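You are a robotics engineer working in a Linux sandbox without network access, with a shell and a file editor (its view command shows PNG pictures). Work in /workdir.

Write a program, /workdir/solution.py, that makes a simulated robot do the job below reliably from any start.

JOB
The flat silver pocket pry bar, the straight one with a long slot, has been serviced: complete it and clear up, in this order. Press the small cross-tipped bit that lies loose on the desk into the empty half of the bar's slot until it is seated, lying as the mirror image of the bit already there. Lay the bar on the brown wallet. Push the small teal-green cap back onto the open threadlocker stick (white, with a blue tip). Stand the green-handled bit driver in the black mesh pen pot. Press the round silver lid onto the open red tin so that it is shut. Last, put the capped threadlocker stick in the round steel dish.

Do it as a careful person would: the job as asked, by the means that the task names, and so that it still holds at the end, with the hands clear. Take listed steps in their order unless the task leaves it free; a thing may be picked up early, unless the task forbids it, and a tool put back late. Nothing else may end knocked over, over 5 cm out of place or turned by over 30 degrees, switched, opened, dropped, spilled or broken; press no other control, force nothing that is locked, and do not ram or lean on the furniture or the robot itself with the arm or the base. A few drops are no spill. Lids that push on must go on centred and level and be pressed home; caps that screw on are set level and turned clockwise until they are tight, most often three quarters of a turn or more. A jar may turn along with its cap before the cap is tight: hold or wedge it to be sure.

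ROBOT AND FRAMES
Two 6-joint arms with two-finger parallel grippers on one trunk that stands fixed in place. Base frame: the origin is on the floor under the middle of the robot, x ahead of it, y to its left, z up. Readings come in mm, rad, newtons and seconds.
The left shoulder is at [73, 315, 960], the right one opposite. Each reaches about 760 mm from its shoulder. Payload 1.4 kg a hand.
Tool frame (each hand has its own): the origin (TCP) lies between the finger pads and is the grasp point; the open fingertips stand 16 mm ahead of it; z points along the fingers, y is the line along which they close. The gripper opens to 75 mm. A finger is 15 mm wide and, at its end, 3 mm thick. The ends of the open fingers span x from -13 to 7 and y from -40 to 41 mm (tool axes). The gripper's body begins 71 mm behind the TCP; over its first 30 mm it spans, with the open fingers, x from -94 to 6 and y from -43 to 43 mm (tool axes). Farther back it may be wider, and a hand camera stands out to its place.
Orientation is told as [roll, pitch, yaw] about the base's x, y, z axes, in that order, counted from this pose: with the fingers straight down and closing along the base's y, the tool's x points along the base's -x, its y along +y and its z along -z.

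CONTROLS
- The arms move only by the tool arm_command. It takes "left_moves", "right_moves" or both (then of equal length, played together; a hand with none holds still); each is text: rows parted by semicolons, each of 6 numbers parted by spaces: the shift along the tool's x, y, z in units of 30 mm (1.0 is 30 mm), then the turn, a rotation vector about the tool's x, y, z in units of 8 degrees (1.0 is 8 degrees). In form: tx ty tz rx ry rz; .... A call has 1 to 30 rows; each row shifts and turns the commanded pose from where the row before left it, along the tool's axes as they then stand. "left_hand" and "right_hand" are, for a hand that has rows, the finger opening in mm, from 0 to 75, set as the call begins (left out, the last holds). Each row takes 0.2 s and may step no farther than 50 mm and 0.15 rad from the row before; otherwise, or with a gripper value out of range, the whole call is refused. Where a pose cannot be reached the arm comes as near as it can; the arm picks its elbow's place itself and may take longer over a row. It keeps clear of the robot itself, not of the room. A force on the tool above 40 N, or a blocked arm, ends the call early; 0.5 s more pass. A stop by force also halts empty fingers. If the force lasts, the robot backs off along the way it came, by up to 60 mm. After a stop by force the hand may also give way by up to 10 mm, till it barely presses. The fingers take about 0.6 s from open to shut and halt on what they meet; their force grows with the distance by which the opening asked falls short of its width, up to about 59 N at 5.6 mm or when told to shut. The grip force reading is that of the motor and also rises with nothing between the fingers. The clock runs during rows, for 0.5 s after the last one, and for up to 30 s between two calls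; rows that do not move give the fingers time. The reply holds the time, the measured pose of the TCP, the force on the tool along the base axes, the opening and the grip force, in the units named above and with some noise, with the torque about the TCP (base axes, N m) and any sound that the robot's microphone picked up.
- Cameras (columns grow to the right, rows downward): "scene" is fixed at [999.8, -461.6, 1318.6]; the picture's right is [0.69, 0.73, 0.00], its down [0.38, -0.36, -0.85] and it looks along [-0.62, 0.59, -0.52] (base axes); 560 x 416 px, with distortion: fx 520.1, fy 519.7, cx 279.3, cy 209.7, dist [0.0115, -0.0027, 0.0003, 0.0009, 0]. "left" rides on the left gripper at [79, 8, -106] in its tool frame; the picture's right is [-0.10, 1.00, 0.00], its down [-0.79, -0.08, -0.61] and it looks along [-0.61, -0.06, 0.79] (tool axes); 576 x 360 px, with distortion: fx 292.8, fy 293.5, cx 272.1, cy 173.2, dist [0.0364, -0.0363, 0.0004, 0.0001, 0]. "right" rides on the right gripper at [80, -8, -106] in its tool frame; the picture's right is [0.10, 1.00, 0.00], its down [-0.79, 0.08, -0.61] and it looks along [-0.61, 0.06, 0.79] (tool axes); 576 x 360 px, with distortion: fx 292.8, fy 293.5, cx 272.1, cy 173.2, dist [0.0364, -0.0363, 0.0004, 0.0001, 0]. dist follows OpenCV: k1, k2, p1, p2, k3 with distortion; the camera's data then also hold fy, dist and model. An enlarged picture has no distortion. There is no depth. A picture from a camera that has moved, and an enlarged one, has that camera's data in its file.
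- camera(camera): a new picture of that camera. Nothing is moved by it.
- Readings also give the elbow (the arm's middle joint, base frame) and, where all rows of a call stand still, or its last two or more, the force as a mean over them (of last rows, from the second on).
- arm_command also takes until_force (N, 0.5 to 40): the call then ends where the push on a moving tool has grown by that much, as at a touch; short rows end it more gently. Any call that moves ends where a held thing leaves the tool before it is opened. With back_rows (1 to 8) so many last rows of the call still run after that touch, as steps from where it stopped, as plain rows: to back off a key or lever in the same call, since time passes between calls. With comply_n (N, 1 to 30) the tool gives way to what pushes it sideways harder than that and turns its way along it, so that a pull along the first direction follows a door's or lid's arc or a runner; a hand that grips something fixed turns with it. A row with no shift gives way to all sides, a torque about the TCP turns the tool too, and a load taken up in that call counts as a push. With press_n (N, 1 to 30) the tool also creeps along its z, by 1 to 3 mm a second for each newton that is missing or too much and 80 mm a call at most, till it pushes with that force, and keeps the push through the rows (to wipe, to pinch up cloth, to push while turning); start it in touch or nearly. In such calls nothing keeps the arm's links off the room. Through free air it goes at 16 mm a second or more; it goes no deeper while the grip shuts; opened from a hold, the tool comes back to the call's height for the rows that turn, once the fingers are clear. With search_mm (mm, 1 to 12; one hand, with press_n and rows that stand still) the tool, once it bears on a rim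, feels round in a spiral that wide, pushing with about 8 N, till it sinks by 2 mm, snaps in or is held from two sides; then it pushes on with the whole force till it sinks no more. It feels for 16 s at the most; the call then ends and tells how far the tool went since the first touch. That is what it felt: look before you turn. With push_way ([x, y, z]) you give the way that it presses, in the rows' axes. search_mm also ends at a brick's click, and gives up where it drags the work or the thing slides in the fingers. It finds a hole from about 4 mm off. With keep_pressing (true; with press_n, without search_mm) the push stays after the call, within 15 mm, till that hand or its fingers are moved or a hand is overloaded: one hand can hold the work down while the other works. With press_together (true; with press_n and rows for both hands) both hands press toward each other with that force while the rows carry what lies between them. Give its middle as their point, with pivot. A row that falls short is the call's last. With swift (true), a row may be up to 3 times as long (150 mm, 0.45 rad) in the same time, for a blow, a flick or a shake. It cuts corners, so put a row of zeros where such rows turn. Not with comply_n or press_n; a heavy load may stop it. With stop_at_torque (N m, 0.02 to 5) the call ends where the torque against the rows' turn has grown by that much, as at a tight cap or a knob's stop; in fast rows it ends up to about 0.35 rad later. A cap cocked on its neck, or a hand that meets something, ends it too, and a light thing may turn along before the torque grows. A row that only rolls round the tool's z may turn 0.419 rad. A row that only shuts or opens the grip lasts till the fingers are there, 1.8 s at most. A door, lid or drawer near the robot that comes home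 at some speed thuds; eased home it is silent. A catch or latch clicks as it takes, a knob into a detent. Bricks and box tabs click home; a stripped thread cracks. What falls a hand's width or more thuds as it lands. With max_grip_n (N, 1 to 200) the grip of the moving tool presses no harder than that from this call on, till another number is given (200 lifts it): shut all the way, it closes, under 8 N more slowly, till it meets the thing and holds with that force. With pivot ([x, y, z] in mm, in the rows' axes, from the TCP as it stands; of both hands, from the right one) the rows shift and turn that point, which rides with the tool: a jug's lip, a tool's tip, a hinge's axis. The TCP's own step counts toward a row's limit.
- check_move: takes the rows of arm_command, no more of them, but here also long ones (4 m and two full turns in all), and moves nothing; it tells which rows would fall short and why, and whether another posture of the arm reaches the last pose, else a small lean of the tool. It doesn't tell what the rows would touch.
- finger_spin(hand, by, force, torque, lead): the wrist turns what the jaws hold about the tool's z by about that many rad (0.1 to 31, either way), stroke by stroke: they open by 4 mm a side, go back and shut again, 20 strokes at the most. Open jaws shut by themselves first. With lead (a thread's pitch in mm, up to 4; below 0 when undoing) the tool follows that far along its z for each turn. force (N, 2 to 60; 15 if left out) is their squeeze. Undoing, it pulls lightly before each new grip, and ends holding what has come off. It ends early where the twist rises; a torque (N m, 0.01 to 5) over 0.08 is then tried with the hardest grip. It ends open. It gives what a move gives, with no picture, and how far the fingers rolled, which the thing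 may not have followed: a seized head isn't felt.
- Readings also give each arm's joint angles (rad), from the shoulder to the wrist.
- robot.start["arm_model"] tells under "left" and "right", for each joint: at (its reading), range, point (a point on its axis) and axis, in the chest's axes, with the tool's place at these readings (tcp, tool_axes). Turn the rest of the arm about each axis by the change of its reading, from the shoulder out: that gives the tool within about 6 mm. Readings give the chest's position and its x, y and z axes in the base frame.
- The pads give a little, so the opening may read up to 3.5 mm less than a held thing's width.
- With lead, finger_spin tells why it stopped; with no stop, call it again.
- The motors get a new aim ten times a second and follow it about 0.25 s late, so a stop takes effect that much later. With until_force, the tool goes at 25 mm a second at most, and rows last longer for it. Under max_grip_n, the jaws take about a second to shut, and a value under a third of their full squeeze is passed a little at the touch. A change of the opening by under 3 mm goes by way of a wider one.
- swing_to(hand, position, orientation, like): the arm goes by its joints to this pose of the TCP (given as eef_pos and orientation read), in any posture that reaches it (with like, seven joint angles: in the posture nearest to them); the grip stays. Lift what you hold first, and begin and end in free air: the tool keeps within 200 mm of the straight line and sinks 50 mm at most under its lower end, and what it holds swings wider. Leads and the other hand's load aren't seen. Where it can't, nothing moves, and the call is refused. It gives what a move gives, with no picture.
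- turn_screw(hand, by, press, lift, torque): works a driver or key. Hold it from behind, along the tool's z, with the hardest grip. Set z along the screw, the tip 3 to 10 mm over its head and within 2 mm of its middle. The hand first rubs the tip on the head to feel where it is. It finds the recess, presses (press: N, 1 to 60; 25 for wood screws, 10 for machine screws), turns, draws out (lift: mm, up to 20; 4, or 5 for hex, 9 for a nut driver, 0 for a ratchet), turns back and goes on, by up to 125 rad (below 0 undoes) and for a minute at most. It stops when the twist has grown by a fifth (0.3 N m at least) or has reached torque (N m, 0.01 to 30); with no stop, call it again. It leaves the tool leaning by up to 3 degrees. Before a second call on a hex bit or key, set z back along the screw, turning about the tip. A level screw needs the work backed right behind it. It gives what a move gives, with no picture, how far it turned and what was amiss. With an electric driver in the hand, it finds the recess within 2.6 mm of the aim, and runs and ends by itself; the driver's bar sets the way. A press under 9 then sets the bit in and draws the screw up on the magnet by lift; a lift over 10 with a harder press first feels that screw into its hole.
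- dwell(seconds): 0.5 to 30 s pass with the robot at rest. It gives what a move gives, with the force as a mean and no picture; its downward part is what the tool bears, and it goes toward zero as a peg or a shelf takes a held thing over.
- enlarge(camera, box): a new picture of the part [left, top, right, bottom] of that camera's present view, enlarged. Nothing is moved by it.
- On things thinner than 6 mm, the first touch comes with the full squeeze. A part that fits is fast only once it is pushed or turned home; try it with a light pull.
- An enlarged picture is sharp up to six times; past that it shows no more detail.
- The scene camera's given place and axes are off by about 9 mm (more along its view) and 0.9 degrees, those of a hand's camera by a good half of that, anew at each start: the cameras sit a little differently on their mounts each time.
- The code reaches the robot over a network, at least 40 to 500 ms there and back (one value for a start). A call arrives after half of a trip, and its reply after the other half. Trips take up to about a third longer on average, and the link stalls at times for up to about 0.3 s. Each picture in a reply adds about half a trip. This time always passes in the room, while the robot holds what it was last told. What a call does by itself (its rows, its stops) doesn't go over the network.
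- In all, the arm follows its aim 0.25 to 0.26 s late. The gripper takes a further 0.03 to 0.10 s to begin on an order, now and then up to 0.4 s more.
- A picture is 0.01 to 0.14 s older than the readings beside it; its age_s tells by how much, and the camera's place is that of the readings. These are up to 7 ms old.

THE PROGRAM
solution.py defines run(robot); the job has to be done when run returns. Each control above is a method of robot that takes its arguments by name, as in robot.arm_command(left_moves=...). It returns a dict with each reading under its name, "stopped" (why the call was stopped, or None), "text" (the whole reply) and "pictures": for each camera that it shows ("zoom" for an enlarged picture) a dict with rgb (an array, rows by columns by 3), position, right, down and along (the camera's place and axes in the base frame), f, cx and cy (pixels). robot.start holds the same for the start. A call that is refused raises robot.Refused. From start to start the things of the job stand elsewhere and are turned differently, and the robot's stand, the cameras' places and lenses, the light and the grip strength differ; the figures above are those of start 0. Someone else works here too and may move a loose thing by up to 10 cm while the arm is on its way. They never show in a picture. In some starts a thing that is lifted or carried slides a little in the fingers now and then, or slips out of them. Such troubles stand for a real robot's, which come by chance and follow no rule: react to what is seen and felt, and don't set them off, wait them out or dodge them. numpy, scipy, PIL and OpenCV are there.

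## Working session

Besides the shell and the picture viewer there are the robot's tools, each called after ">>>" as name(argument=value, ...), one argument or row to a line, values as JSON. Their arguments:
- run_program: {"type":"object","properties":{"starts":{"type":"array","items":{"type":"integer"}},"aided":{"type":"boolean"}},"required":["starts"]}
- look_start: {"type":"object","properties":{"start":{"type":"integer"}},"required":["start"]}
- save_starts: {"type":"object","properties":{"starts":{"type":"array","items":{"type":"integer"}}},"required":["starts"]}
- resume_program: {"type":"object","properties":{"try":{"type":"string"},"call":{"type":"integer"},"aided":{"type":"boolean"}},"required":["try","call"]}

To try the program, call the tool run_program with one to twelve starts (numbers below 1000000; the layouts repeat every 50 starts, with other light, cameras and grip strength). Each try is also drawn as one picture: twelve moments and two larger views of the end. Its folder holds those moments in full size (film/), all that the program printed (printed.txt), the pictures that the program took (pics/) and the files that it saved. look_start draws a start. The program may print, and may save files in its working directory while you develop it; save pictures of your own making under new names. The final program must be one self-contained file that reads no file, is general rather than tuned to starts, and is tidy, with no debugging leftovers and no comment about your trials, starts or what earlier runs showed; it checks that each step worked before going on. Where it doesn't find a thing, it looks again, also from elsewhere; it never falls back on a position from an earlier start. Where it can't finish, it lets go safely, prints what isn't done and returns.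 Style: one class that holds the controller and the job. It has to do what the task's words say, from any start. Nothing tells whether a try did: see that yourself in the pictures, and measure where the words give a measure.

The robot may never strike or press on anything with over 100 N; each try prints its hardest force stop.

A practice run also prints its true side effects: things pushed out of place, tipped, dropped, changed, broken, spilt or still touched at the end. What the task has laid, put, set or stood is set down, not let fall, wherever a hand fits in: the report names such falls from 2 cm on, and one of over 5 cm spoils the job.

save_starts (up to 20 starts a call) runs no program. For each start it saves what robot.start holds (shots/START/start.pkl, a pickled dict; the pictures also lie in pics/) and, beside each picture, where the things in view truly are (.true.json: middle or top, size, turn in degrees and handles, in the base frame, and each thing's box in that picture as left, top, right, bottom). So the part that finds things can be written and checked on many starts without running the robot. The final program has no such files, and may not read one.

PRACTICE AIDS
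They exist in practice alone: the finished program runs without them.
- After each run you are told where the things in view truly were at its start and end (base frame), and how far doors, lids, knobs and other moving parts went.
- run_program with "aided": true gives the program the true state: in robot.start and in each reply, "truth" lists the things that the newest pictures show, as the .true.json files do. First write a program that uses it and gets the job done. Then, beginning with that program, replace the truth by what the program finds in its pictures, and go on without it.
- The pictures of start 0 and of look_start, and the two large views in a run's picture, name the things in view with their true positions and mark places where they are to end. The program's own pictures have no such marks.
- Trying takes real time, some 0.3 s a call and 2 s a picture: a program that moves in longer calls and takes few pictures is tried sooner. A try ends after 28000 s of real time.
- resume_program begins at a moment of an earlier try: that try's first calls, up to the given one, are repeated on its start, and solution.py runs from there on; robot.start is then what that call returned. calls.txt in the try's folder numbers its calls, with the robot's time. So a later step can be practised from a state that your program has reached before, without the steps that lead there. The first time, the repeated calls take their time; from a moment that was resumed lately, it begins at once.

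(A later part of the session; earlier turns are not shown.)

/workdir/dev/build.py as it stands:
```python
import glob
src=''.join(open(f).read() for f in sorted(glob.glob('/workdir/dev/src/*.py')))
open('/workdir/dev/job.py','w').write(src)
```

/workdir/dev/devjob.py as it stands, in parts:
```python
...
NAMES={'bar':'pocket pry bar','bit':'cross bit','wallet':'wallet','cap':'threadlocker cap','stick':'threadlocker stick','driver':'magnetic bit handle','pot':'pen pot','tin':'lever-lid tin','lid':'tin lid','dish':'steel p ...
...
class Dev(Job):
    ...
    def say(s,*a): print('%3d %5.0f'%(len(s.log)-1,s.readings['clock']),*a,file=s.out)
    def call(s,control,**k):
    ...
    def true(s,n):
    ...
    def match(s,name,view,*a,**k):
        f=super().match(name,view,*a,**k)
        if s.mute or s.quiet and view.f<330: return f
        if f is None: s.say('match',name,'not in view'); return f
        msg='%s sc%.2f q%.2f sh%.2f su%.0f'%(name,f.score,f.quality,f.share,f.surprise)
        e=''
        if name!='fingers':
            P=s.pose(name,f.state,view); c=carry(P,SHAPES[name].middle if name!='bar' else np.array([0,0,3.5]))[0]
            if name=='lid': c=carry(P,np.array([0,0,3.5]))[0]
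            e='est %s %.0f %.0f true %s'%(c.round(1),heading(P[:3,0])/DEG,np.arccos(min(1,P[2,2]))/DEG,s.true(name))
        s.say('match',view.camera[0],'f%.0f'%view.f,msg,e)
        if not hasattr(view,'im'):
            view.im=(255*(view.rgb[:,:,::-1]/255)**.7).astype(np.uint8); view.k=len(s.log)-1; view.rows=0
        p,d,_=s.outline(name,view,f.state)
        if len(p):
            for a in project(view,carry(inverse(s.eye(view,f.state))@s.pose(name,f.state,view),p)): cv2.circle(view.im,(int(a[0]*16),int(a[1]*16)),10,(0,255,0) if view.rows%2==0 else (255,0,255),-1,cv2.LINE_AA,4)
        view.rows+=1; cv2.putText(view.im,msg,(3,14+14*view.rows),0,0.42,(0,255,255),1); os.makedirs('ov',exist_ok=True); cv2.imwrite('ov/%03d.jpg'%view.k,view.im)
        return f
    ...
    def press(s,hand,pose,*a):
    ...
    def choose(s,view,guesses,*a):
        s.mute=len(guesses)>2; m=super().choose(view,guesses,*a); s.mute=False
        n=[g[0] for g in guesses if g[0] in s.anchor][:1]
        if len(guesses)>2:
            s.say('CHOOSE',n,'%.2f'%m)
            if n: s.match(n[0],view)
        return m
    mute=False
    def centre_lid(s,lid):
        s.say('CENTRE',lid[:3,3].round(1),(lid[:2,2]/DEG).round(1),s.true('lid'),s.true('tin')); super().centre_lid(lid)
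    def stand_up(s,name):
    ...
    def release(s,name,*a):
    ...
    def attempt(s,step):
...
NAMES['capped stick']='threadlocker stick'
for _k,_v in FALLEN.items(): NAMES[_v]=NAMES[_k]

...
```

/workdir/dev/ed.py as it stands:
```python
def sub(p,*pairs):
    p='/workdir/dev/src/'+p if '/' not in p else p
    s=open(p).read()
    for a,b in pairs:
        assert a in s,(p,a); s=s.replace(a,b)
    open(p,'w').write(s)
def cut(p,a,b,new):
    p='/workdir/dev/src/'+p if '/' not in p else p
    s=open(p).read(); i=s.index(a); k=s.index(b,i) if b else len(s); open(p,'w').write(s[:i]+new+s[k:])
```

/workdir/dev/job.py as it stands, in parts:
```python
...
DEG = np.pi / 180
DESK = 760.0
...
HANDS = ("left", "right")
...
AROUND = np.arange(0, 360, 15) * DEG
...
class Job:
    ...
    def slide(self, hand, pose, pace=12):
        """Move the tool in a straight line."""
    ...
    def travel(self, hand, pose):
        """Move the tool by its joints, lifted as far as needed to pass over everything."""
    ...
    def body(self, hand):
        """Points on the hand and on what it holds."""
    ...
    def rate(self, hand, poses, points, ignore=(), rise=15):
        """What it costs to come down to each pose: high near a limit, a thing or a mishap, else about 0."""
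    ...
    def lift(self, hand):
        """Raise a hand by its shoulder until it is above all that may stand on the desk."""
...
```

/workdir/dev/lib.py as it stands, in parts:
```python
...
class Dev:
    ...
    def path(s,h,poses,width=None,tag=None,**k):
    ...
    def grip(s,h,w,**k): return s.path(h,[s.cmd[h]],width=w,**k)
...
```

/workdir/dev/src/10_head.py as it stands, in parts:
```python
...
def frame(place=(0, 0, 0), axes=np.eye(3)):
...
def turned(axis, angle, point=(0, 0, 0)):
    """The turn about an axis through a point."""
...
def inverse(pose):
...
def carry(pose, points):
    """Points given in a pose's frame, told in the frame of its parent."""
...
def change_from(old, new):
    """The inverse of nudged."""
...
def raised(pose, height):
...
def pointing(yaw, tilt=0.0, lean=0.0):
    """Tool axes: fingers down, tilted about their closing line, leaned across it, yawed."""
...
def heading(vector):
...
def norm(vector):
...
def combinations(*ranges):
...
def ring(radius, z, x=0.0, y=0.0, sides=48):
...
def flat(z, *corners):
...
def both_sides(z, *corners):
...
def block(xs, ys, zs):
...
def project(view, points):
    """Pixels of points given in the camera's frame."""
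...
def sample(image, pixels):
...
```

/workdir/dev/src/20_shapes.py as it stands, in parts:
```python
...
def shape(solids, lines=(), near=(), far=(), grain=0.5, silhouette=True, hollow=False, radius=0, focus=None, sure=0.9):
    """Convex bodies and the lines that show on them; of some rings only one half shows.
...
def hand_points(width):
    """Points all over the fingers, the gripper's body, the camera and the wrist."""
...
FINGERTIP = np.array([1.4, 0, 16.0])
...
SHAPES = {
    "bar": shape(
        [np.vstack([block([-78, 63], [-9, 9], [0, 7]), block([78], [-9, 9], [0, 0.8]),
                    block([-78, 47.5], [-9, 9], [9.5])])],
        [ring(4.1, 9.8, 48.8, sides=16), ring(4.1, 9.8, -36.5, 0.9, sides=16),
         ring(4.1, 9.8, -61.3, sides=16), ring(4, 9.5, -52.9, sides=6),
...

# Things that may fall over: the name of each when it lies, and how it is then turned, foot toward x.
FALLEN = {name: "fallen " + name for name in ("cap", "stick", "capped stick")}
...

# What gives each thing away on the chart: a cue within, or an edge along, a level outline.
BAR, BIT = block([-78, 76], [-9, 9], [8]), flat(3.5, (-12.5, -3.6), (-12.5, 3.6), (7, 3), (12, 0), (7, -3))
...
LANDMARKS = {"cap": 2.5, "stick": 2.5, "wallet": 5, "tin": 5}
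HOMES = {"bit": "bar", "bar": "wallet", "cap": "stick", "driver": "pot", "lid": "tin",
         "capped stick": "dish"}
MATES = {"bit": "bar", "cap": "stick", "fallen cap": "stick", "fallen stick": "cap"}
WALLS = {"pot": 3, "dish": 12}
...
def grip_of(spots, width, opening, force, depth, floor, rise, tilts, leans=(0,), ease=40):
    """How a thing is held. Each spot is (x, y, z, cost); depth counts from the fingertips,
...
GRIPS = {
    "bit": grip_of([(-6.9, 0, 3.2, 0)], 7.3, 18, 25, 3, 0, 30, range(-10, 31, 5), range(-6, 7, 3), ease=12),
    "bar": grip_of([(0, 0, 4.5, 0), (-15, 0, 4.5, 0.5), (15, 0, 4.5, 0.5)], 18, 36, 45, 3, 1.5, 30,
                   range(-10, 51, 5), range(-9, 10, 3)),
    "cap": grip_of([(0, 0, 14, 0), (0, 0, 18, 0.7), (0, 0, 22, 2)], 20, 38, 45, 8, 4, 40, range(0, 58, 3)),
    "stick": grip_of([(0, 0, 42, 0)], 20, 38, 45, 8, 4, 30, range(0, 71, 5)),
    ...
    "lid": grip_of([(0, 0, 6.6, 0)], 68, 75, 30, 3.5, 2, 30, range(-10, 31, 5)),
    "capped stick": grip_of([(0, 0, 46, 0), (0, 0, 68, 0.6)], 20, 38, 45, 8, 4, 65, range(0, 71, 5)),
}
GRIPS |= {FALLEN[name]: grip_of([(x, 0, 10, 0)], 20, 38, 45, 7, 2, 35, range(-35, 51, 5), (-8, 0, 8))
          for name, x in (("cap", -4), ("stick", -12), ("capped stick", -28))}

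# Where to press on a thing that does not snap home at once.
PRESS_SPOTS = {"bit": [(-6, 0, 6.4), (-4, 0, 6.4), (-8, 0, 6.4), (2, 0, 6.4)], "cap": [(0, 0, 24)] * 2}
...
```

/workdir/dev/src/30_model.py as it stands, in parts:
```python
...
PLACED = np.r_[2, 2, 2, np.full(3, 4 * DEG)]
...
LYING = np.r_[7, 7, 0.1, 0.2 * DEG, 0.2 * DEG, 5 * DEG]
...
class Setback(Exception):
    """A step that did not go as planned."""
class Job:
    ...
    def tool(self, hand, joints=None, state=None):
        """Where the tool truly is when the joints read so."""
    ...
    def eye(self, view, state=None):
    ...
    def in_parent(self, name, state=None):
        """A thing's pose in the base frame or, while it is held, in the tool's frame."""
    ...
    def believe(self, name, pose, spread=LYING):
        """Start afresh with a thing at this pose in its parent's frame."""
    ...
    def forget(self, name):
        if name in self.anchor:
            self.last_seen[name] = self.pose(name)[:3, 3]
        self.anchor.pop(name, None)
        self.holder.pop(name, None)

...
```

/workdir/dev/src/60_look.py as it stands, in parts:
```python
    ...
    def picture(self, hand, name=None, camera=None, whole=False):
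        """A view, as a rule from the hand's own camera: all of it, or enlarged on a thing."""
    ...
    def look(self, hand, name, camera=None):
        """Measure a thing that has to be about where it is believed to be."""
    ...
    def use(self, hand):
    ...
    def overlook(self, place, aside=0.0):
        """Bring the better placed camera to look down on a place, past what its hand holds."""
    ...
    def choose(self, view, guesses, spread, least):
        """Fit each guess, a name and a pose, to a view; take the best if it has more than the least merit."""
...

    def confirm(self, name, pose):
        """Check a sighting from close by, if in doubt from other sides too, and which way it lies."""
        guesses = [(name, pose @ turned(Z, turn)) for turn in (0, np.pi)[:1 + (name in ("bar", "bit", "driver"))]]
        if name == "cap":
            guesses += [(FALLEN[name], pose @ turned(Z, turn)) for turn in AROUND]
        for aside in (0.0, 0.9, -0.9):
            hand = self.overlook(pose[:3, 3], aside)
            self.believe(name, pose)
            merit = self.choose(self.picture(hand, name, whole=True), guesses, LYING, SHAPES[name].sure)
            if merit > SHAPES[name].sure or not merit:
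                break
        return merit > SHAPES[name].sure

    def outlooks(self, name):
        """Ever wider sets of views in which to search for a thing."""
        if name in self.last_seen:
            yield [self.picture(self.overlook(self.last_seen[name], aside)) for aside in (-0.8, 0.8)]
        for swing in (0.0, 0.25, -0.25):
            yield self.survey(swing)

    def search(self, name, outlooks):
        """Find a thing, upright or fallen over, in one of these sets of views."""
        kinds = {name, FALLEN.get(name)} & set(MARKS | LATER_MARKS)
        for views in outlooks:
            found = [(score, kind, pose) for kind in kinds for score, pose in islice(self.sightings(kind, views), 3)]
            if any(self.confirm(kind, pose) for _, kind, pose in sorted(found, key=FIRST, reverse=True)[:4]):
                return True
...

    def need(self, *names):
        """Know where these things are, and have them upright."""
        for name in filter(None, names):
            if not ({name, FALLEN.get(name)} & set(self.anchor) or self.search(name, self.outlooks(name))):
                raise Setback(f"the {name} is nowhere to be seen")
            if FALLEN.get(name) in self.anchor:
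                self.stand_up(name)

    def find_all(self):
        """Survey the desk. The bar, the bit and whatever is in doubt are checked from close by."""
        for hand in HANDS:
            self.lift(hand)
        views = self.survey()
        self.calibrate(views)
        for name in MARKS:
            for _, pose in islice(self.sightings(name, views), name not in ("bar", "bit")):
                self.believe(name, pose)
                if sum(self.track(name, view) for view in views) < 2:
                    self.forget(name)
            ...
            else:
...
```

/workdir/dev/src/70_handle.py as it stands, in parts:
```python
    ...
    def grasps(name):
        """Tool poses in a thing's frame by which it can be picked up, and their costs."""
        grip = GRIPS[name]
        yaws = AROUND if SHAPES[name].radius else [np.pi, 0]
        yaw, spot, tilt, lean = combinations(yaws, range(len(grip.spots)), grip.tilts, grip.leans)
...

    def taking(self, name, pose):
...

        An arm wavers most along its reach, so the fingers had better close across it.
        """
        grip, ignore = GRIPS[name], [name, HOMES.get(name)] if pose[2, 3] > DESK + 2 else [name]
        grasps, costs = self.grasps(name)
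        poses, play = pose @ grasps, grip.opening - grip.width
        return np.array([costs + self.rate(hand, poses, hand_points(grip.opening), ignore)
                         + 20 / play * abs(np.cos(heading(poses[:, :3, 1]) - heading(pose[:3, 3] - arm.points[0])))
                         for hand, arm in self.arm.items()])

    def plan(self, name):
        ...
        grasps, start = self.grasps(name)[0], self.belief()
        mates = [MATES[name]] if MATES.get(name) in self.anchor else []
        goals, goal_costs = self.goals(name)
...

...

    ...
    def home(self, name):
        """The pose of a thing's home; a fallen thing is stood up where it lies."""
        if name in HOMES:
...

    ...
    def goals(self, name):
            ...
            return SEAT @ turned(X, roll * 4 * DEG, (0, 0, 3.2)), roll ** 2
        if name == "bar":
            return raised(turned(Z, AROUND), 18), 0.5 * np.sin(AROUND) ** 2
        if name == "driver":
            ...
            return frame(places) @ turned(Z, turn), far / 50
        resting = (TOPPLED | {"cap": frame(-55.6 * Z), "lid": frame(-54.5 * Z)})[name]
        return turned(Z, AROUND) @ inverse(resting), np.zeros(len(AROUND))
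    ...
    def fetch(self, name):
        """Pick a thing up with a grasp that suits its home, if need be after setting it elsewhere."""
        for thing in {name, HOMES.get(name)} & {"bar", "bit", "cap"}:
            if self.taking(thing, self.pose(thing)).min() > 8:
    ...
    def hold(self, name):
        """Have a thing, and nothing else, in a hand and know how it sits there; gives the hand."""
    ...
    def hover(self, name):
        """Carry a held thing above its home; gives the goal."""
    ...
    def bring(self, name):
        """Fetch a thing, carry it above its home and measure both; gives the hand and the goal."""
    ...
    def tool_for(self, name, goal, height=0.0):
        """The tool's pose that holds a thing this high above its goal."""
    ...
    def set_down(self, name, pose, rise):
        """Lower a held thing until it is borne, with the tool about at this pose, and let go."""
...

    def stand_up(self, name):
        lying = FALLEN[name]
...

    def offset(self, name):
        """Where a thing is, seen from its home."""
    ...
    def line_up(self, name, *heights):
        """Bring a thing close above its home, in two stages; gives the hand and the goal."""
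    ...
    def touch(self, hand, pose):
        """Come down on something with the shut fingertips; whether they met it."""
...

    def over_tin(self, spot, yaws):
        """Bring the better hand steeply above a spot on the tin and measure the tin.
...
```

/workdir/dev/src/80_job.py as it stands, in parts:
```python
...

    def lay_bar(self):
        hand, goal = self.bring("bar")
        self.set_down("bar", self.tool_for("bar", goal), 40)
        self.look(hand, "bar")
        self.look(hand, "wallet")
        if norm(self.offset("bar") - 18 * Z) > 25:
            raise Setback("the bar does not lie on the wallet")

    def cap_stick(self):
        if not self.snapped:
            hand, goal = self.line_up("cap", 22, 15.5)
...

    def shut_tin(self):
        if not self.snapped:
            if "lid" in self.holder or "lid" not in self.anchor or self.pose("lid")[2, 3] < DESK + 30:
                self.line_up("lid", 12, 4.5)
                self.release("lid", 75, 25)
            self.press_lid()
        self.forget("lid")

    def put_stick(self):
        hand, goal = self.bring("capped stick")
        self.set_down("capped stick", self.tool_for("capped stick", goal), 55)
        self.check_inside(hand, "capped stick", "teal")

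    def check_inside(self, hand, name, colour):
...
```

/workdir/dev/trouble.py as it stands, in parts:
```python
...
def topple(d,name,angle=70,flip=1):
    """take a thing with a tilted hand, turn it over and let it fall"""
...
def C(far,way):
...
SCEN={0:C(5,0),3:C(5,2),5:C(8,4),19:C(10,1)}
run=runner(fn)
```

View /workdir/view/m.png

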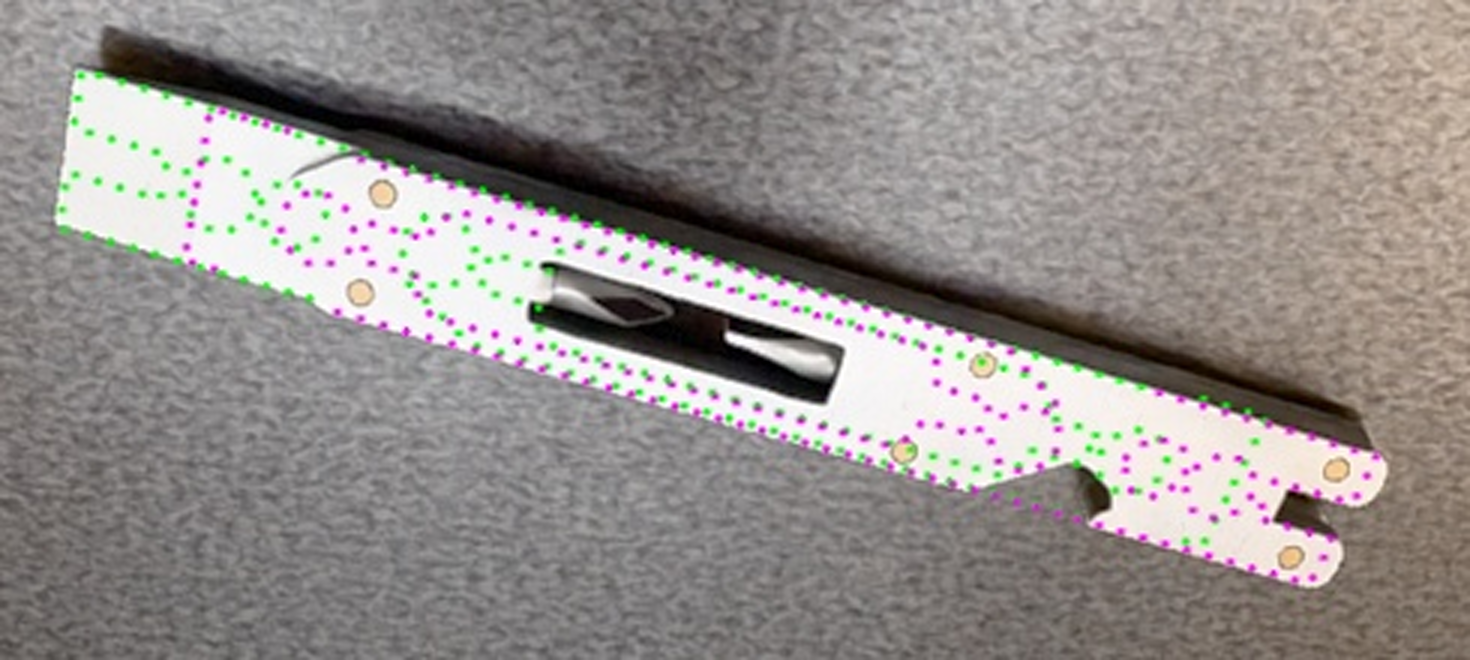

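```bash
cd /workdir; python - <<'EOF'
import cv2, numpy as np
H=cv2.getPerspectiveTransform(np.float32([(77,68),(55,226),(1395,458),(1335,597)]),np.float32([(78,-8.2),(78,8.2),(-78,-9),(-78,9)]))
for n,p in dict(w1=(543,262),w2=(845,347),w3=(828,405),w4=(527,318),n1=(975,490),n2=(1075,462),n3=(1110,505),n4=(1092,522),f1=(1290,490),f2=(1275,520),e=(330,312),e2=(360,150)).items(): print(n,cv2.perspectiveTransform(np.float32([[p]]),H)[0,0].round(1))
EOF
cat > /tmp/e2.py <<'EOF'
import sys; sys.path.insert(0,'/workdir/dev')
from ed import *
S='20_shapes.py'
cut(S,'# Things that may fall over','# What gives each thing away','''# How things may come to rest after a fall. A fallen one lies with its foot toward x.
FALLEN = {name: "fallen " + name for name in ("cap", "stick", "capped stick")}
TOPPLED = {lying: frame([SHAPES[name].top / 2, 0, 10]) @ turned(Y, -np.pi / 2) for name, lying in FALLEN.items()}
SHAPES |= {lying: shape([carry(TOPPLED[lying], body.points) for body in SHAPES[name].solids])
           for name, lying in FALLEN.items()}
SHAPES["upturned cap"] = SHAPES["cap"]
SHAPES["upturned bar"] = shape(
    [np.vstack([block([-78, 78], [-9, 9], [11.5]), block([-78, 63], [-9, 9], [3])])],
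    [*both_sides(11.5, (78, 0), (78, 8.3), (47, 9), (-29, 9)), *both_sides(11.5, (24, 0), (24, 3.3), (-11.5, 3.3), (-11.5, 0)),
     *both_sides(11.5, (-47, 9), (-77.7, 9), (-77.7, 2.2), (-67.4, 2.2), (-67.4, 0)), flat(11.5, (-29, 9), (-41.5, 2.6))],
    silhouette=False, focus=block([-45, 54], [-9, 9], [11.5]), sure=1.1)
THING = {name: name.removeprefix("fallen ").removeprefix("upturned ") for name in SHAPES}

''')
sub(S,
('''HOMES = {"bit": "bar", "bar": "wallet", "cap": "stick", "driver": "pot", "lid": "tin",
         "capped stick": "dish"}
MATES = {"bit": "bar", "cap": "stick", "fallen cap": "stick", "fallen stick": "cap"}''',
'''HOMES = {"bit": "bar", "bar": "wallet", "upturned bar": "wallet", "cap": "stick", "driver": "pot", "lid": "tin",
         "capped stick": "dish"}
MATES = {"bit": "bar", "cap": "stick", "stick": "cap"}'''),
('''    "capped stick": grip_of([(0, 0, 46''','''    "lid on tin": grip_of([(0, 0, 6.6, 0)], 68, 72.5, 30, 3.5, 0, 30, [0]),
    "capped stick": grip_of([(0, 0, 46'''),
('''("capped stick", -28))}
''','''("capped stick", -28))}
GRIPS |= {"upturned " + name: GRIPS[name] for name in ("bar", "cap")}
'''))
sub('30_model.py',('self.last_seen[name] = self.pose(name)[:3, 3]','self.last_seen[THING[name]] = self.pose(name)[:3, 3]'))
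L='60_look.py'
cut(L,'    def confirm(self, name, pose):','    def outlooks','''    def confirm(self, name, pose):
        """Check a sighting from close by, if in doubt from other sides too, and which way it lies."""
        kinds = {"bar": ["bar", "upturned bar"], "bit": ["bit"], "driver": ["driver"]}.get(name, [])
        guesses = [(kind, pose @ turned(Z, turn)) for kind in kinds for turn in (0, np.pi)] or [(name, pose)]
        if name == "cap":
            guesses += [(FALLEN[name], pose @ turned(Z, turn)) for turn in AROUND]
        for aside in (0.0, 0.9, -0.9):
            hand = self.overlook(pose[:3, 3], aside)
            self.believe(name, pose)
            view = self.picture(hand, name, whole=True)
            merit = self.choose(view, guesses, LYING, SHAPES[name].sure)
            if merit > SHAPES[name].sure or not merit:
                break
        if name == "cap" and name in self.anchor and self.gapes(view):
            self.believe("upturned cap", self.pose(name), LYING / 3)
            self.forget(name)
        return merit > SHAPES[name].sure

    def gapes(self, view):
        """Whether the standing cap shows its hollow, which is darker than its rim."""
        seen = inverse(self.eye(view)) @ self.pose("cap")
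        rings = project(view, carry(seen, np.array([ring(radius, 24) for radius in (4, 8, 8.5, 9, 9.5, 10)])))
        inside, *rim = np.median(sample(view.tones[..., 1], rings), 1)
        return inside < 0.87 * max(rim)

''')
cut(L,'    def need(self, *names):','    def find_all','''    def locate(self, name):
        """Know where a thing is; gives its name as it lies."""
        kinds = {kind for kind in SHAPES if name in (kind, THING[kind])}
        if not (kinds & set(self.anchor) or self.search(name, self.outlooks(name))):
            raise Setback(f"the {name} is nowhere to be seen")
        return min(kinds & set(self.anchor))

    def need(self, *names):
        """Know where these things are, and have them the right way up."""
        for name in filter(None, names):
            turns = 4 * (name in FALLEN)
            while (kind := self.locate(name)) != name:
                if not turns:
                    raise Setback(f"the {name} cannot be set right")
                self.turn_over(kind)
                turns -= 1

''')
H='70_handle.py'
sub(H,
('''        An arm wavers most along its reach, so the fingers had better close across it.
''','''        An arm wavers most along its reach, so the fingers had better close across it; they
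        also close across the slope of a thing that lies askew.
'''),
('''        poses, play = pose @ grasps, grip.opening - grip.width
''','''        poses, play = pose @ grasps, grip.opening - grip.width
        costs += 100 * abs(poses - grasps)[:, 2, 1]
'''),
('mates = [MATES[name]] if MATES.get(name) in self.anchor else []','mates = {MATES.get(THING[name])} & set(self.anchor)'),
('a fallen thing is stood up where it lies','a thing that has fallen is turned over where it lies'),
('''        if name == "bar":
            return raised''','''        if THING[name] == "bar":
            return raised'''),
('''        resting = (TOPPLED''','''        if name == "upturned cap":
            facing = heading(self.in_parent(name)[1]) - np.pi / 2 if name in self.holder else 0.0
            return turned(Z, AROUND) @ raised(turned(Y, 68 * DEG), 9.3) @ turned(Z, -facing), np.zeros(len(AROUND))
        resting = (TOPPLED'''),
('''        grip = GRIPS[name]
        top = max(''','''        grip = GRIPS["lid on tin" if name == "lid" and self.lid_laid() else name]
        top = max('''),
('''        for thing in {name, HOMES.get(name)} & {"bar", "bit", "cap"}:''','''        for thing in {name, HOMES.get(name)} & {"bar", "upturned bar", "bit", "cap"}:'''))
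cut(H,'    def stand_up(self, name):','    def offset','''    def turn_over(self, name):
        """Stand a fallen thing up, or lay an upturned cap on its side, and see how it comes to rest."""
        self.hold(name)
        goal, place = self.hover(name), self.home(name)
        self.set_down(name, self.tool_for(name, goal), SHAPES[THING[name]].top + 10)
        self.forget(name)
        self.confirm(THING[name], place)

''')
cut(H,'    def over_tin(self, spot, yaws):',None,'''    def over_tin(self):
        """Bring the better hand steeply above the tin and measure the tin.

        Gives the hand, and the pose that puts the fingertips in the hollow of the lid.
        """
        yaw, tilt = combinations(AROUND, np.arange(0, 41, 5) * DEG)
        poses = raised(pointing(yaw, tilt) @ frame(-FINGERTIP), 56 + 5.6 * np.sin(tilt))
        costs = np.array([self.rate(hand, self.pose("tin") @ poses, hand_points(0), ["tin", "lid"], 30) + 6 * tilt
                          + norm(change_from(self.tool(hand), self.pose("tin") @ poses)[:, 3:]) + arm.parked
                          for hand, arm in self.arm.items()])
        if np.isinf(costs.min()):
            raise Setback("no hand reaches the tin")
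        side, best = divmod(costs.argmin(), len(poses))
        hand = HANDS[side]
        self.use(hand)
        self.grip(hand, 75)
        self.travel(hand, raised(self.pose("tin") @ poses[best], 30))
        self.look(hand, "tin")
        return hand, self.pose("tin") @ poses[best]

    def lid_laid(self):
        return "lid" in self.anchor and "lid" not in self.holder and self.pose("lid")[2, 3] > DESK + 30

    def lid_cocked(self, hand):
        """Measure the lid on the tin. Off the middle it is cocked, and its edge is easily taken for the rim."""
        spots = [(0, 0), *((far, way) for far in (3, 6, 11) for way in AROUND[::3])]
        guesses = [("lid", self.pose("tin") @ turned(Z, way) @ frame([far, 0, 54.5]) @ turned(-Y, min(far, 6) * 0.025))
                   for far, way in spots]
        self.believe(*guesses[0], PLACED)
        if self.choose(self.picture(hand, "lid"), guesses, PLACED * [0.6, 0.6, 0.3, 0.6, 0.6, 0.1], 1.1) <= 1.1:
            self.believe(*guesses[0], PLACED)
        return norm(self.offset("lid")[:2]) > 3.5 or norm(self.pose("lid")[:2, 2]) > 3.5 * DEG

    def press_lid(self):
        """Press the lid that lies on the tin, unless it is cocked."""
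        self.need("tin")
        hand, pose = self.over_tin()
        if not self.lid_cocked(hand):
            if not self.touch(hand, pose):
                self.forget("lid")
                raise Setback("the lid does not lie on the tin")
            self.press(hand, pose, 36)
            self.slide(hand, raised(self.tool(hand), 25), 8)

''')
J='80_job.py'
cut(J,'    def lay_bar(self):','    def cap_stick','''    def lay_bar(self):
        bar = self.locate("bar")
        hand, goal = self.bring(bar)
        self.set_down(bar, self.tool_for(bar, goal), 40)
        self.look(hand, bar)
        self.look(hand, "wallet")
        if norm(self.offset(bar) - 18 * Z) > 25:
            raise Setback("the bar does not lie on the wallet")

''')
cut(J,'    def shut_tin(self):','    def put_stick','''    def shut_tin(self):
        """A lid that lies on the tin and will not go in is taken off and laid on again."""
        if not self.snapped and self.lid_laid():
            self.press_lid()
        if not self.snapped:
            self.line_up("lid", 12, 4.5)
            self.release("lid", 75, 25)
            self.press_lid()
        if not self.snapped:
            raise Setback("the lid did not snap home")
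        self.forget("lid")

''')
D='/workdir/dev/devjob.py'
cut(D,"    def centre_lid","    def outlooks",'''    def lid_cocked(s,hand):
        r=super().lid_cocked(hand); s.say('CENTRE' if r else 'level',s.offset('lid').round(1),(s.pose('lid')[:2,2]/DEG).round(1),s.true('lid'),s.true('tin')); return r
    def gapes(s,view):
        r=super().gapes(view); s.say('GAPES',r,s.true('cap')); return r
    def turn_over(s,name):
        s.say('STANDUP',name,s.true(name)); super().turn_over(name)
''')
sub(D,("for _k,_v in FALLEN.items(): NAMES[_v]=NAMES[_k]","for _k,_v in THING.items(): NAMES[_k]=NAMES[_v]"),
("s.mute=len(guesses)>2;","s.mute=len(guesses)>4;"),("if len(guesses)>2:","if len(guesses)>4:"))
EOF
python /tmp/e2.py; python dev/build.py; cd /tmp/w; python -c "
import sys; sys.path.insert(0,'/workdir/dev'); from devjob import *; print(THING)"; cat /workdir/dev/t9.py
```

```text
w1 [26.4 -2.7]
w2 [-9.2 -3.2]
w3 [-9.3  3.7]
w4 [26.7  3.7]
n1 [-29.4   8.4]
n2 [-40.   2.]
n3 [-46.    5.8]
n4 [-44.6   8.3]
f1 [-66.9  -1.9]
f2 [-66.6   2. ]
e [47.9  9. ]
e2 [48.1 -8.5]
{'bar': 'bar', 'bit': 'bit', 'wallet': 'wallet', 'cap': 'cap', 'stick': 'stick', 'capped stick': 'capped stick', 'driver': 'driver', 'pot': 'pot', 'tin': 'tin', 'lid': 'lid', 'dish': 'dish', 'fallen cap': 'cap', 'fallen stick': 'stick', 'fallen capped stick': 'capped stick', 'upturned cap': 'cap', 'upturned bar': 'bar'}
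from off import *
import glob
def restore(run,tag):
    j=Job.__new__(Job); j.__dict__.update(pickle.load(open(f'/workdir/runs/{run}/ck_{tag}.pkl','rb'))); j.__dict__.setdefault('mishaps',[]); return j
if __name__=='__main__':
  for f in sorted(glob.glob('/workdir/runs/029_*')):
    j=restore(f.split('/')[-1],'cap_stick'); print(f[-7:],[j.trim(h,j.state[j.part[h]]).round() for h in HANDS])
  j=restore('029_start34','cap_stick')
  for h in HANDS:
    for d in (0,10,20,30,40):
        P=j.pose('cap').copy(); u=P[:3,3]-j.arm[h].points[0]; u[2]=0; P[:3,3]-=d*u/norm(u)
        print(h,d,j.taking('cap',P).min(1))
```

```bash
cd /workdir; cat > /tmp/e3.py <<'EOF'
import sys; sys.path.insert(0,'/workdir/dev')
from ed import *
cut('20_shapes.py','    [*both_sides(11.5, (78, 0)','    silhouette=False, focus=block([-45','''    [*both_sides(11.5, (78, 0), (78, 8.2), (48, 8.6), (-29.4, 8.8)), flat(11.5, (-29.4, 8.8), (-40, 2.2)),
     *both_sides(11.5, (26.5, 0), (26.5, 3.4), (-9.2, 3.4), (-9.2, 0)),
     *both_sides(11.5, (-46, 8.8), (-77.7, 8.8), (-77.7, 2), (-66.8, 2), (-66.8, 0))],
''')
D='/workdir/dev/devjob.py'
sub(D,("        s.say('match',view.camera[0]","""        if THING.get(name)=='cap' and not name.startswith('fallen') and view.camera!='scene' and name not in s.holder:
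            seen=inverse(s.eye(view,f.state))@P; v=np.median(sample(view.tones[...,1],project(view,carry(seen,np.array([ring(r,24) for r in (4,8,8.5,9,9.5,10)])))),1); e+=' gape %.2f'%(v[0]/v[1:].max())
        s.say('match',view.camera[0]"""))
T='/workdir/dev/trouble.py'
cut(T,'SCEN=','run=runner','''def CAP(d):
    topple(d,'cap'); d.attempt(d.cap_stick)
def FLIP(d):
    for k in range(4):
        hand=d.hold('bar'); P=d.pose('bar'); g=inverse(d.in_parent('bar'))
        T2=np.array([raised(P@turned(X,a*DEG),h)@g for a in (-75,-65,65,75) for h in (45,60)]); c=d.rate(hand,T2,hand_points(36),['bar'])
        d.say('FLIP',c); d.slide(hand,raised(d.tool(hand),40)); d.travel(hand,T2[c.argmin()]); d.grip(hand,60); d.forget('bar'); d.lift(hand); d.call('camera',camera=hand); d.call('camera',camera='scene'); d.say('dropped',d.true('bar'))
        if d.T['pocket pry bar']['tilt']>45: break
    d.attempt(d.lay_bar)
def both(*fs):
    def f(d):
        for g in fs: g(d)
    return f
SCEN={0:both(C(3.5,0),CAP),3:both(C(5,2),CAP),5:both(C(8,4),CAP),19:both(C(10,1),FLIP),23:both(CAP,FLIP),25:CAP}
''')
EOF
python /tmp/e3.py; python dev/build.py; cd /tmp/w; python -c "
import sys; sys.path.insert(0,'/workdir/dev'); from trouble import *"
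```

```text
(no output)
```

>>> run_program(
  starts=[0,3,5,19,23,25],
  aided=true,
)

```text
start 0: the program ran to its end; ended at 356 s after 225 calls; force stops 0; side effects: none; picture: runs/035_start0/film.png
truly, at the start (base frame, mm): pocket pry bar middle [530.0, 460.0, 764.0], turned -47.0 degrees; wallet middle [559.0, 301.0, 769.0], turned 126.0 degrees; threadlocker stick middle [561.0, -23.0, 794.0], turned -52.0 degrees; magnetic bit handle middle [425.0, -75.0, 771.0], turned 25.0 degrees; pen pot middle [684.0, -133.0, 809.0], turned -46.0 degrees; lever-lid tin middle [384.0, 211.0, 789.0], turned -51.0 degrees; steel parts dish middle [691.0, 145.0, 781.0], turned 147.0 degrees; vernier calliper middle [124.0, 693.0, 763.0], turned -45.0 degrees; calliper slide middle [99.0, 734.0, 764.0], slid to -0.0 (shut 0.0, open 100.0); pry bar cover plate middle [522.0, 468.0, 768.0], turned -47.0 degrees; flat bit middle [523.0, 468.0, 766.0], turned -47.0 degrees; polishing cloth middle [353.0, 892.0, 761.0]; cross bit middle [459.0, 332.0, 763.0], turned -45.0 degrees; bunch of keys middle [629.0, 615.0, 763.0], turned -15.0 degrees; kitchen scale middle [109.0, 964.0, 769.0], turned -43.0 degrees; tin lid middle [276.0, 177.0, 764.0], turned -45.0 degrees
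truly, at the end (base frame, mm): pocket pry bar middle [530.0, 460.0, 764.0], turned -47.0 degrees; wallet middle [559.0, 301.0, 769.0], turned 126.0 degrees; threadlocker stick middle [559.0, -24.0, 794.0], turned -51.0 degrees; magnetic bit handle middle [425.0, -75.0, 771.0], turned 25.0 degrees; pen pot middle [684.0, -133.0, 809.0], turned -46.0 degrees; lever-lid tin middle [383.0, 211.0, 789.0], turned -51.0 degrees; steel parts dish middle [691.0, 145.0, 781.0], turned 147.0 degrees; socket-end screw middle [489.0, 504.0, 767.0], turned -47.0 degrees; pry bar cover plate middle [522.0, 468.0, 768.0], turned -47.0 degrees; flat bit middle [523.0, 468.0, 766.0], turned -47.0 degrees; cross bit middle [459.0, 332.0, 763.0], turned -45.0 degrees; tin lid middle [383.0, 211.0, 817.0], turned 149.0 degrees; bunch of keys middle [629.0, 615.0, 763.0], turned -15.0 degrees; vernier calliper middle [124.0, 693.0, 763.0], turned -45.0 degrees; calliper slide middle [99.0, 734.0, 764.0], slid to -0.0 (shut 0.0, open 100.0); coin middle [686.0, 693.0, 761.0], turned -45.0 degrees
truly, parts that move: calliper slide slides from 0 (shut) to 100 (open) mm: -0 at the start, -0 to -0 on the way, -0 at the end

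start 3: the program ran to its end; ended at 512 s after 244 calls; force stops 0; side effects: none; picture: runs/035_start3/film.png
truly, at the start (base frame, mm): pocket pry bar middle [482.0, 340.0, 764.0], turned -47.0 degrees; wallet middle [536.0, 168.0, 769.0], turned -133.0 degrees; threadlocker stick middle [562.0, -121.0, 794.0], turned -33.0 degrees; magnetic bit handle middle [466.0, -68.0, 771.0], turned -24.0 degrees; pen pot middle [718.0, -148.0, 809.0], turned -175.0 degrees; lever-lid tin middle [357.0, 12.0, 789.0], turned -128.0 degrees; steel parts dish middle [664.0, 42.0, 781.0], turned 165.0 degrees; pry bar cover plate middle [473.0, 349.0, 768.0], turned -47.0 degrees; flat bit middle [474.0, 348.0, 766.0], turned -47.0 degrees; socket-end screw middle [440.0, 385.0, 767.0], turned -47.0 degrees; cross bit middle [411.0, 213.0, 763.0], turned -45.0 degrees; tip-end screw middle [515.0, 304.0, 767.0], turned -47.0 degrees; tin lid middle [346.0, 177.0, 764.0], turned -45.0 degrees; threadlocker cap middle [573.0, -63.0, 772.0], turned -45.0 degrees
truly, at the end (base frame, mm): pocket pry bar middle [482.0, 340.0, 764.0], turned -47.0 degrees; wallet middle [607.0, 203.0, 769.0], turned -133.0 degrees; threadlocker stick middle [564.0, -120.0, 794.0], turned -33.0 degrees; magnetic bit handle middle [466.0, -68.0, 771.0], turned -24.0 degrees; pen pot middle [718.0, -148.0, 809.0], turned -175.0 degrees; lever-lid tin middle [355.0, 9.0, 789.0], turned -126.0 degrees; steel parts dish middle [664.0, 42.0, 781.0], turned 165.0 degrees; notch screw middle [457.0, 367.0, 767.0], turned -47.0 degrees; pry bar cover plate middle [473.0, 349.0, 768.0], turned -47.0 degrees; flat bit middle [474.0, 348.0, 766.0], turned -47.0 degrees; tip-end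 screw middle [515.0, 304.0, 767.0], turned -47.0 degrees; vernier calliper middle [76.0, 574.0, 763.0], turned -45.0 degrees; cross bit middle [411.0, 213.0, 763.0], turned -45.0 degrees; calliper slide middle [51.0, 616.0, 764.0], slid to -0.0 (shut 0.0, open 100.0); bunch of keys middle [700.0, 615.0, 763.0], turned -15.0 degrees; polishing cloth middle [424.0, 892.0, 761.0]
truly, parts that move: calliper slide slides from 0 (shut) to 100 (open) mm: -0 at the start, -0 to -0 on the way, -0 at the end

start 5: the program ran to its end; ended at 476 s after 276 calls; force stops 0; side effects: none; picture: runs/035_start5/film.png
truly, at the start (base frame, mm): pocket pry bar middle [412.0, 341.0, 764.0], turned -47.0 degrees; wallet middle [491.0, 156.0, 769.0], turned 43.0 degrees; threadlocker stick middle [431.0, -137.0, 794.0], turned -91.0 degrees; magnetic bit handle middle [370.0, -69.0, 771.0], turned 139.0 degrees; pen pot middle [606.0, -231.0, 809.0], turned -53.0 degrees; lever-lid tin middle [309.0, 84.0, 789.0], turned 139.0 degrees; steel parts dish middle [591.0, 24.0, 781.0], turned 42.0 degrees; tip-end screw middle [445.0, 305.0, 767.0], turned -47.0 degrees; pry bar cover plate middle [403.0, 350.0, 768.0], turned -47.0 degrees; flat bit middle [404.0, 349.0, 766.0], turned -47.0 degrees; notch screw middle [387.0, 368.0, 767.0], turned -47.0 degrees; socket-end screw middle [370.0, 386.0, 767.0], turned -47.0 degrees; cross bit middle [341.0, 214.0, 763.0], turned -45.0 degrees; tin lid middle [276.0, 177.0, 764.0], turned -45.0 degrees; threadlocker cap middle [503.0, -62.0, 772.0], turned -45.0 degrees; wristwatch middle [743.0, 474.0, 765.0], turned -48.0 degrees
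truly, at the end (base frame, mm): pocket pry bar middle [412.0, 341.0, 764.0], turned -47.0 degrees; wallet middle [491.0, 156.0, 769.0], turned 43.0 degrees; threadlocker stick middle [432.0, -137.0, 794.0], turned -91.0 degrees; magnetic bit handle middle [370.0, -69.0, 771.0], turned 139.0 degrees; pen pot middle [606.0, -231.0, 809.0], turned -53.0 degrees; lever-lid tin middle [310.0, 84.0, 789.0], turned 139.0 degrees; steel parts dish middle [591.0, 24.0, 781.0], turned 42.0 degrees; socket-end screw middle [370.0, 386.0, 767.0], turned -47.0 degrees; pry bar cover plate middle [403.0, 350.0, 768.0], turned -47.0 degrees; flat bit middle [404.0, 349.0, 766.0], turned -47.0 degrees; cross bit middle [341.0, 214.0, 763.0], turned -45.0 degrees; threadlocker cap middle [432.0, -137.0, 827.0], turned 83.0 degrees; vernier calliper middle [6.0, 574.0, 763.0], turned -45.0 degrees; calliper slide middle [-19.0, 616.0, 764.0], slid to -0.0 (shut 0.0, open 100.0); tin lid middle [310.0, 84.0, 817.0], turned 13.0 degrees
truly, parts that move: calliper slide slides from 0 (shut) to 100 (open) mm: -0 at the start, -0 to -0 on the way, -0 at the end

start 19: the program ran to its end; ended at 1046 s after 682 calls; force stops 0; side effects: lever tin was pushed out of place; lever tin is still touched; picture: runs/035_start19/film.png
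truly, at the start (base frame, mm): pocket pry bar middle [475.0, 263.0, 764.0], turned -47.0 degrees; wallet middle [564.0, 122.0, 769.0], turned -123.0 degrees; threadlocker stick middle [466.0, -158.0, 794.0], turned 11.0 degrees; magnetic bit handle middle [396.0, -59.0, 771.0], turned -106.0 degrees; pen pot middle [646.0, -206.0, 809.0], turned 135.0 degrees; lever-lid tin middle [284.0, 24.0, 789.0], turned -60.0 degrees; steel parts dish middle [732.0, 23.0, 781.0], turned 171.0 degrees; socket-end screw middle [434.0, 308.0, 767.0], turned -47.0 degrees; notch screw middle [451.0, 290.0, 767.0], turned -47.0 degrees; pry bar cover plate middle [467.0, 272.0, 768.0], turned -47.0 degrees; flat bit middle [468.0, 271.0, 766.0], turned -47.0 degrees; tip-end screw middle [508.0, 227.0, 767.0], turned -47.0 degrees; cross bit middle [404.0, 136.0, 763.0], turned -45.0 degrees; tin lid middle [346.0, 106.0, 764.0], turned -45.0 degrees; threadlocker cap middle [567.0, -140.0, 772.0], turned -45.0 degrees; vernier calliper middle [70.0, 497.0, 763.0], turned -45.0 degrees
truly, at the end (base frame, mm): pocket pry bar middle [560.0, 120.0, 782.0], turned 27.0 degrees; wallet middle [564.0, 122.0, 769.0], turned -123.0 degrees; threadlocker stick middle [466.0, -158.0, 794.0], turned 11.0 degrees; magnetic bit handle middle [396.0, -59.0, 771.0], turned -106.0 degrees; pen pot middle [646.0, -206.0, 809.0], turned 135.0 degrees; lever-lid tin middle [341.0, -496.0, 914.0], turned -155.0 degrees; steel parts dish middle [732.0, 23.0, 781.0], turned 171.0 degrees; tin lid middle [347.0, -495.0, 943.0], turned -105.0 degrees; vernier calliper middle [70.0, 497.0, 763.0], turned -45.0 degrees; calliper slide middle [45.0, 539.0, 764.0], slid to -0.0 (shut 0.0, open 100.0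); polishing cloth middle [424.0, 821.0, 761.0]; cross bit middle [404.0, 136.0, 763.0], turned -45.0 degrees; bunch of keys middle [700.0, 544.0, 763.0], turned -15.0 degrees; notch screw middle [527.0, 105.0, 785.0], turned 27.0 degrees; kitchen scale middle [54.0, 769.0, 769.0], turned -43.0 degrees; pry bar cover plate middle [550.0, 115.0, 786.0], turned 27.0 degrees
truly, parts that move: calliper slide slides from 0 (shut) to 100 (open) mm: -0 at the start, -0 to -0 on the way, -0 at the end; kitchen scale tare button slides from 0 (shut) to 2 (open) mm: -0 at the start, -0 to -0 on the way, -0 at the end
the lid was not caught
the lid was not caught
the tin is not where it was
the tin is nowhere to be seen
the tin is nowhere to be seen
the tin is nowhere to be seen
the tin is nowhere to be seen
the tin is nowhere to be seen

start 23: the program ran to its end; ended at 646 s after 284 calls; force stops 0; side effects: none; picture: runs/035_start23/film.png
truly, at the start (base frame, mm): pocket pry bar middle [458.0, 387.0, 764.0], turned -47.0 degrees; wallet middle [465.0, 220.0, 769.0], turned -141.0 degrees; threadlocker stick middle [460.0, 49.0, 794.0], turned -153.0 degrees; magnetic bit handle middle [533.0, -103.0, 771.0], turned -135.0 degrees; pen pot middle [607.0, -154.0, 809.0], turned -107.0 degrees; lever-lid tin middle [356.0, 93.0, 789.0], turned -30.0 degrees; steel parts dish middle [668.0, 105.0, 781.0], turned 55.0 degrees; vernier calliper middle [53.0, 621.0, 763.0], turned -45.0 degrees; pry bar cover plate middle [450.0, 396.0, 768.0], turned -47.0 degrees; flat bit middle [451.0, 396.0, 766.0], turned -47.0 degrees; calliper slide middle [28.0, 663.0, 764.0], slid to -0.0 (shut 0.0, open 100.0); polishing cloth middle [318.0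, 857.0, 761.0]; bunch of keys middle [594.0, 580.0, 763.0], turned -15.0 degrees; threadlocker cap middle [550.0, -16.0, 772.0], turned -45.0 degrees; cross bit middle [387.0, 260.0, 763.0], turned -45.0 degrees; kitchen scale middle [37.0, 893.0, 769.0], turned -43.0 degrees
truly, at the end (base frame, mm): pocket pry bar middle [461.0, 219.0, 782.0], turned 39.0 degrees; wallet middle [464.0, 220.0, 769.0], turned -141.0 degrees; threadlocker stick middle [457.0, 46.0, 794.0], turned -153.0 degrees; magnetic bit handle middle [533.0, -103.0, 771.0], turned -135.0 degrees; pen pot middle [607.0, -154.0, 809.0], turned -107.0 degrees; lever-lid tin middle [356.0, 93.0, 789.0], turned -30.0 degrees; steel parts dish middle [668.0, 105.0, 781.0], turned 55.0 degrees; cross bit middle [387.0, 260.0, 763.0], turned -45.0 degrees; bunch of keys middle [594.0, 580.0, 763.0], turned -15.0 degrees; tip-end screw middle [499.0, 250.0, 785.0], turned 39.0 degrees; pry bar cover plate middle [452.0, 211.0, 786.0], turned 39.0 degrees; flat bit middle [453.0, 212.0, 784.0], turned 39.0 degrees; notch screw middle [432.0, 197.0, 785.0], turned 39.0 degrees; socket-end screw middle [414.0, 180.0, 785.0], turned 39.0 degrees; vernier calliper middle [53.0, 621.0, 763.0], turned -45.0 degrees; coin middle [651.0, 658.0, 761.0], turned -45.0 degrees
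truly, parts that move: calliper slide slides from 0 (shut) to 100 (open) mm: -0 at the start, -0 to -0 on the way, -0 at the end

start 25: the program ran to its end; ended at 808 s after 366 calls; force stops 0; side effects: none; picture: runs/035_start25/film.png
truly, at the start (base frame, mm): pocket pry bar middle [527.0, 385.0, 764.0], turned -47.0 degrees; wallet middle [541.0, 207.0, 769.0], turned 140.0 degrees; threadlocker stick middle [512.0, 11.0, 794.0], turned 135.0 degrees; magnetic bit handle middle [447.0, -73.0, 771.0], turned -123.0 degrees; pen pot middle [554.0, -121.0, 809.0], turned 9.0 degrees; lever-lid tin middle [386.0, 51.0, 789.0], turned 112.0 degrees; steel parts dish middle [735.0, 61.0, 781.0], turned 47.0 degrees; vernier calliper middle [121.0, 619.0, 763.0], turned -45.0 degrees; calliper slide middle [96.0, 661.0, 764.0], slid to -0.0 (shut 0.0, open 100.0); polishing cloth middle [353.0, 821.0, 761.0]; pry bar cover plate middle [519.0, 394.0, 768.0], turned -47.0 degrees; flat bit middle [519.0, 393.0, 766.0], turned -47.0 degrees; bunch of keys middle [629.0, 544.0, 763.0], turned -15.0 degrees; cross bit middle [456.0, 258.0, 763.0], turned -45.0 degrees; threadlocker cap middle [619.0, -18.0, 772.0], turned -45.0 degrees; kitchen scale middle [106.0, 891.0, 769.0], turned -43.0 degrees
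truly, at the end (base frame, mm): pocket pry bar middle [527.0, 385.0, 764.0], turned -47.0 degrees; wallet middle [541.0, 207.0, 769.0], turned 141.0 degrees; threadlocker stick middle [511.0, 12.0, 794.0], turned 134.0 degrees; magnetic bit handle middle [447.0, -73.0, 771.0], turned -123.0 degrees; pen pot middle [554.0, -121.0, 809.0], turned 9.0 degrees; lever-lid tin middle [386.0, 51.0, 789.0], turned 112.0 degrees; steel parts dish middle [735.0, 61.0, 781.0], turned 47.0 degrees; notch screw middle [503.0, 413.0, 767.0], turned -47.0 degrees; pry bar cover plate middle [519.0, 394.0, 768.0], turned -47.0 degrees; flat bit middle [519.0, 393.0, 766.0], turned -47.0 degrees; cross bit middle [456.0, 258.0, 763.0], turned -45.0 degrees; bunch of keys middle [629.0, 544.0, 763.0], turned -15.0 degrees; vernier calliper middle [121.0, 619.0, 763.0], turned -45.0 degrees; calliper slide middle [96.0, 661.0, 764.0], slid to -0.0 (shut 0.0, open 100.0); polishing cloth middle [353.0, 821.0, 761.0]; coin middle [686.0, 622.0, 761.0], turned -45.0 degrees
truly, parts that move: calliper slide slides from 0 (shut) to 100 (open) mm: -0 at the start, -0 to -0 on the way, -0 at the end
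the fallen cap cannot be taken further as it is held
the fallen cap cannot be taken further as it is held
```

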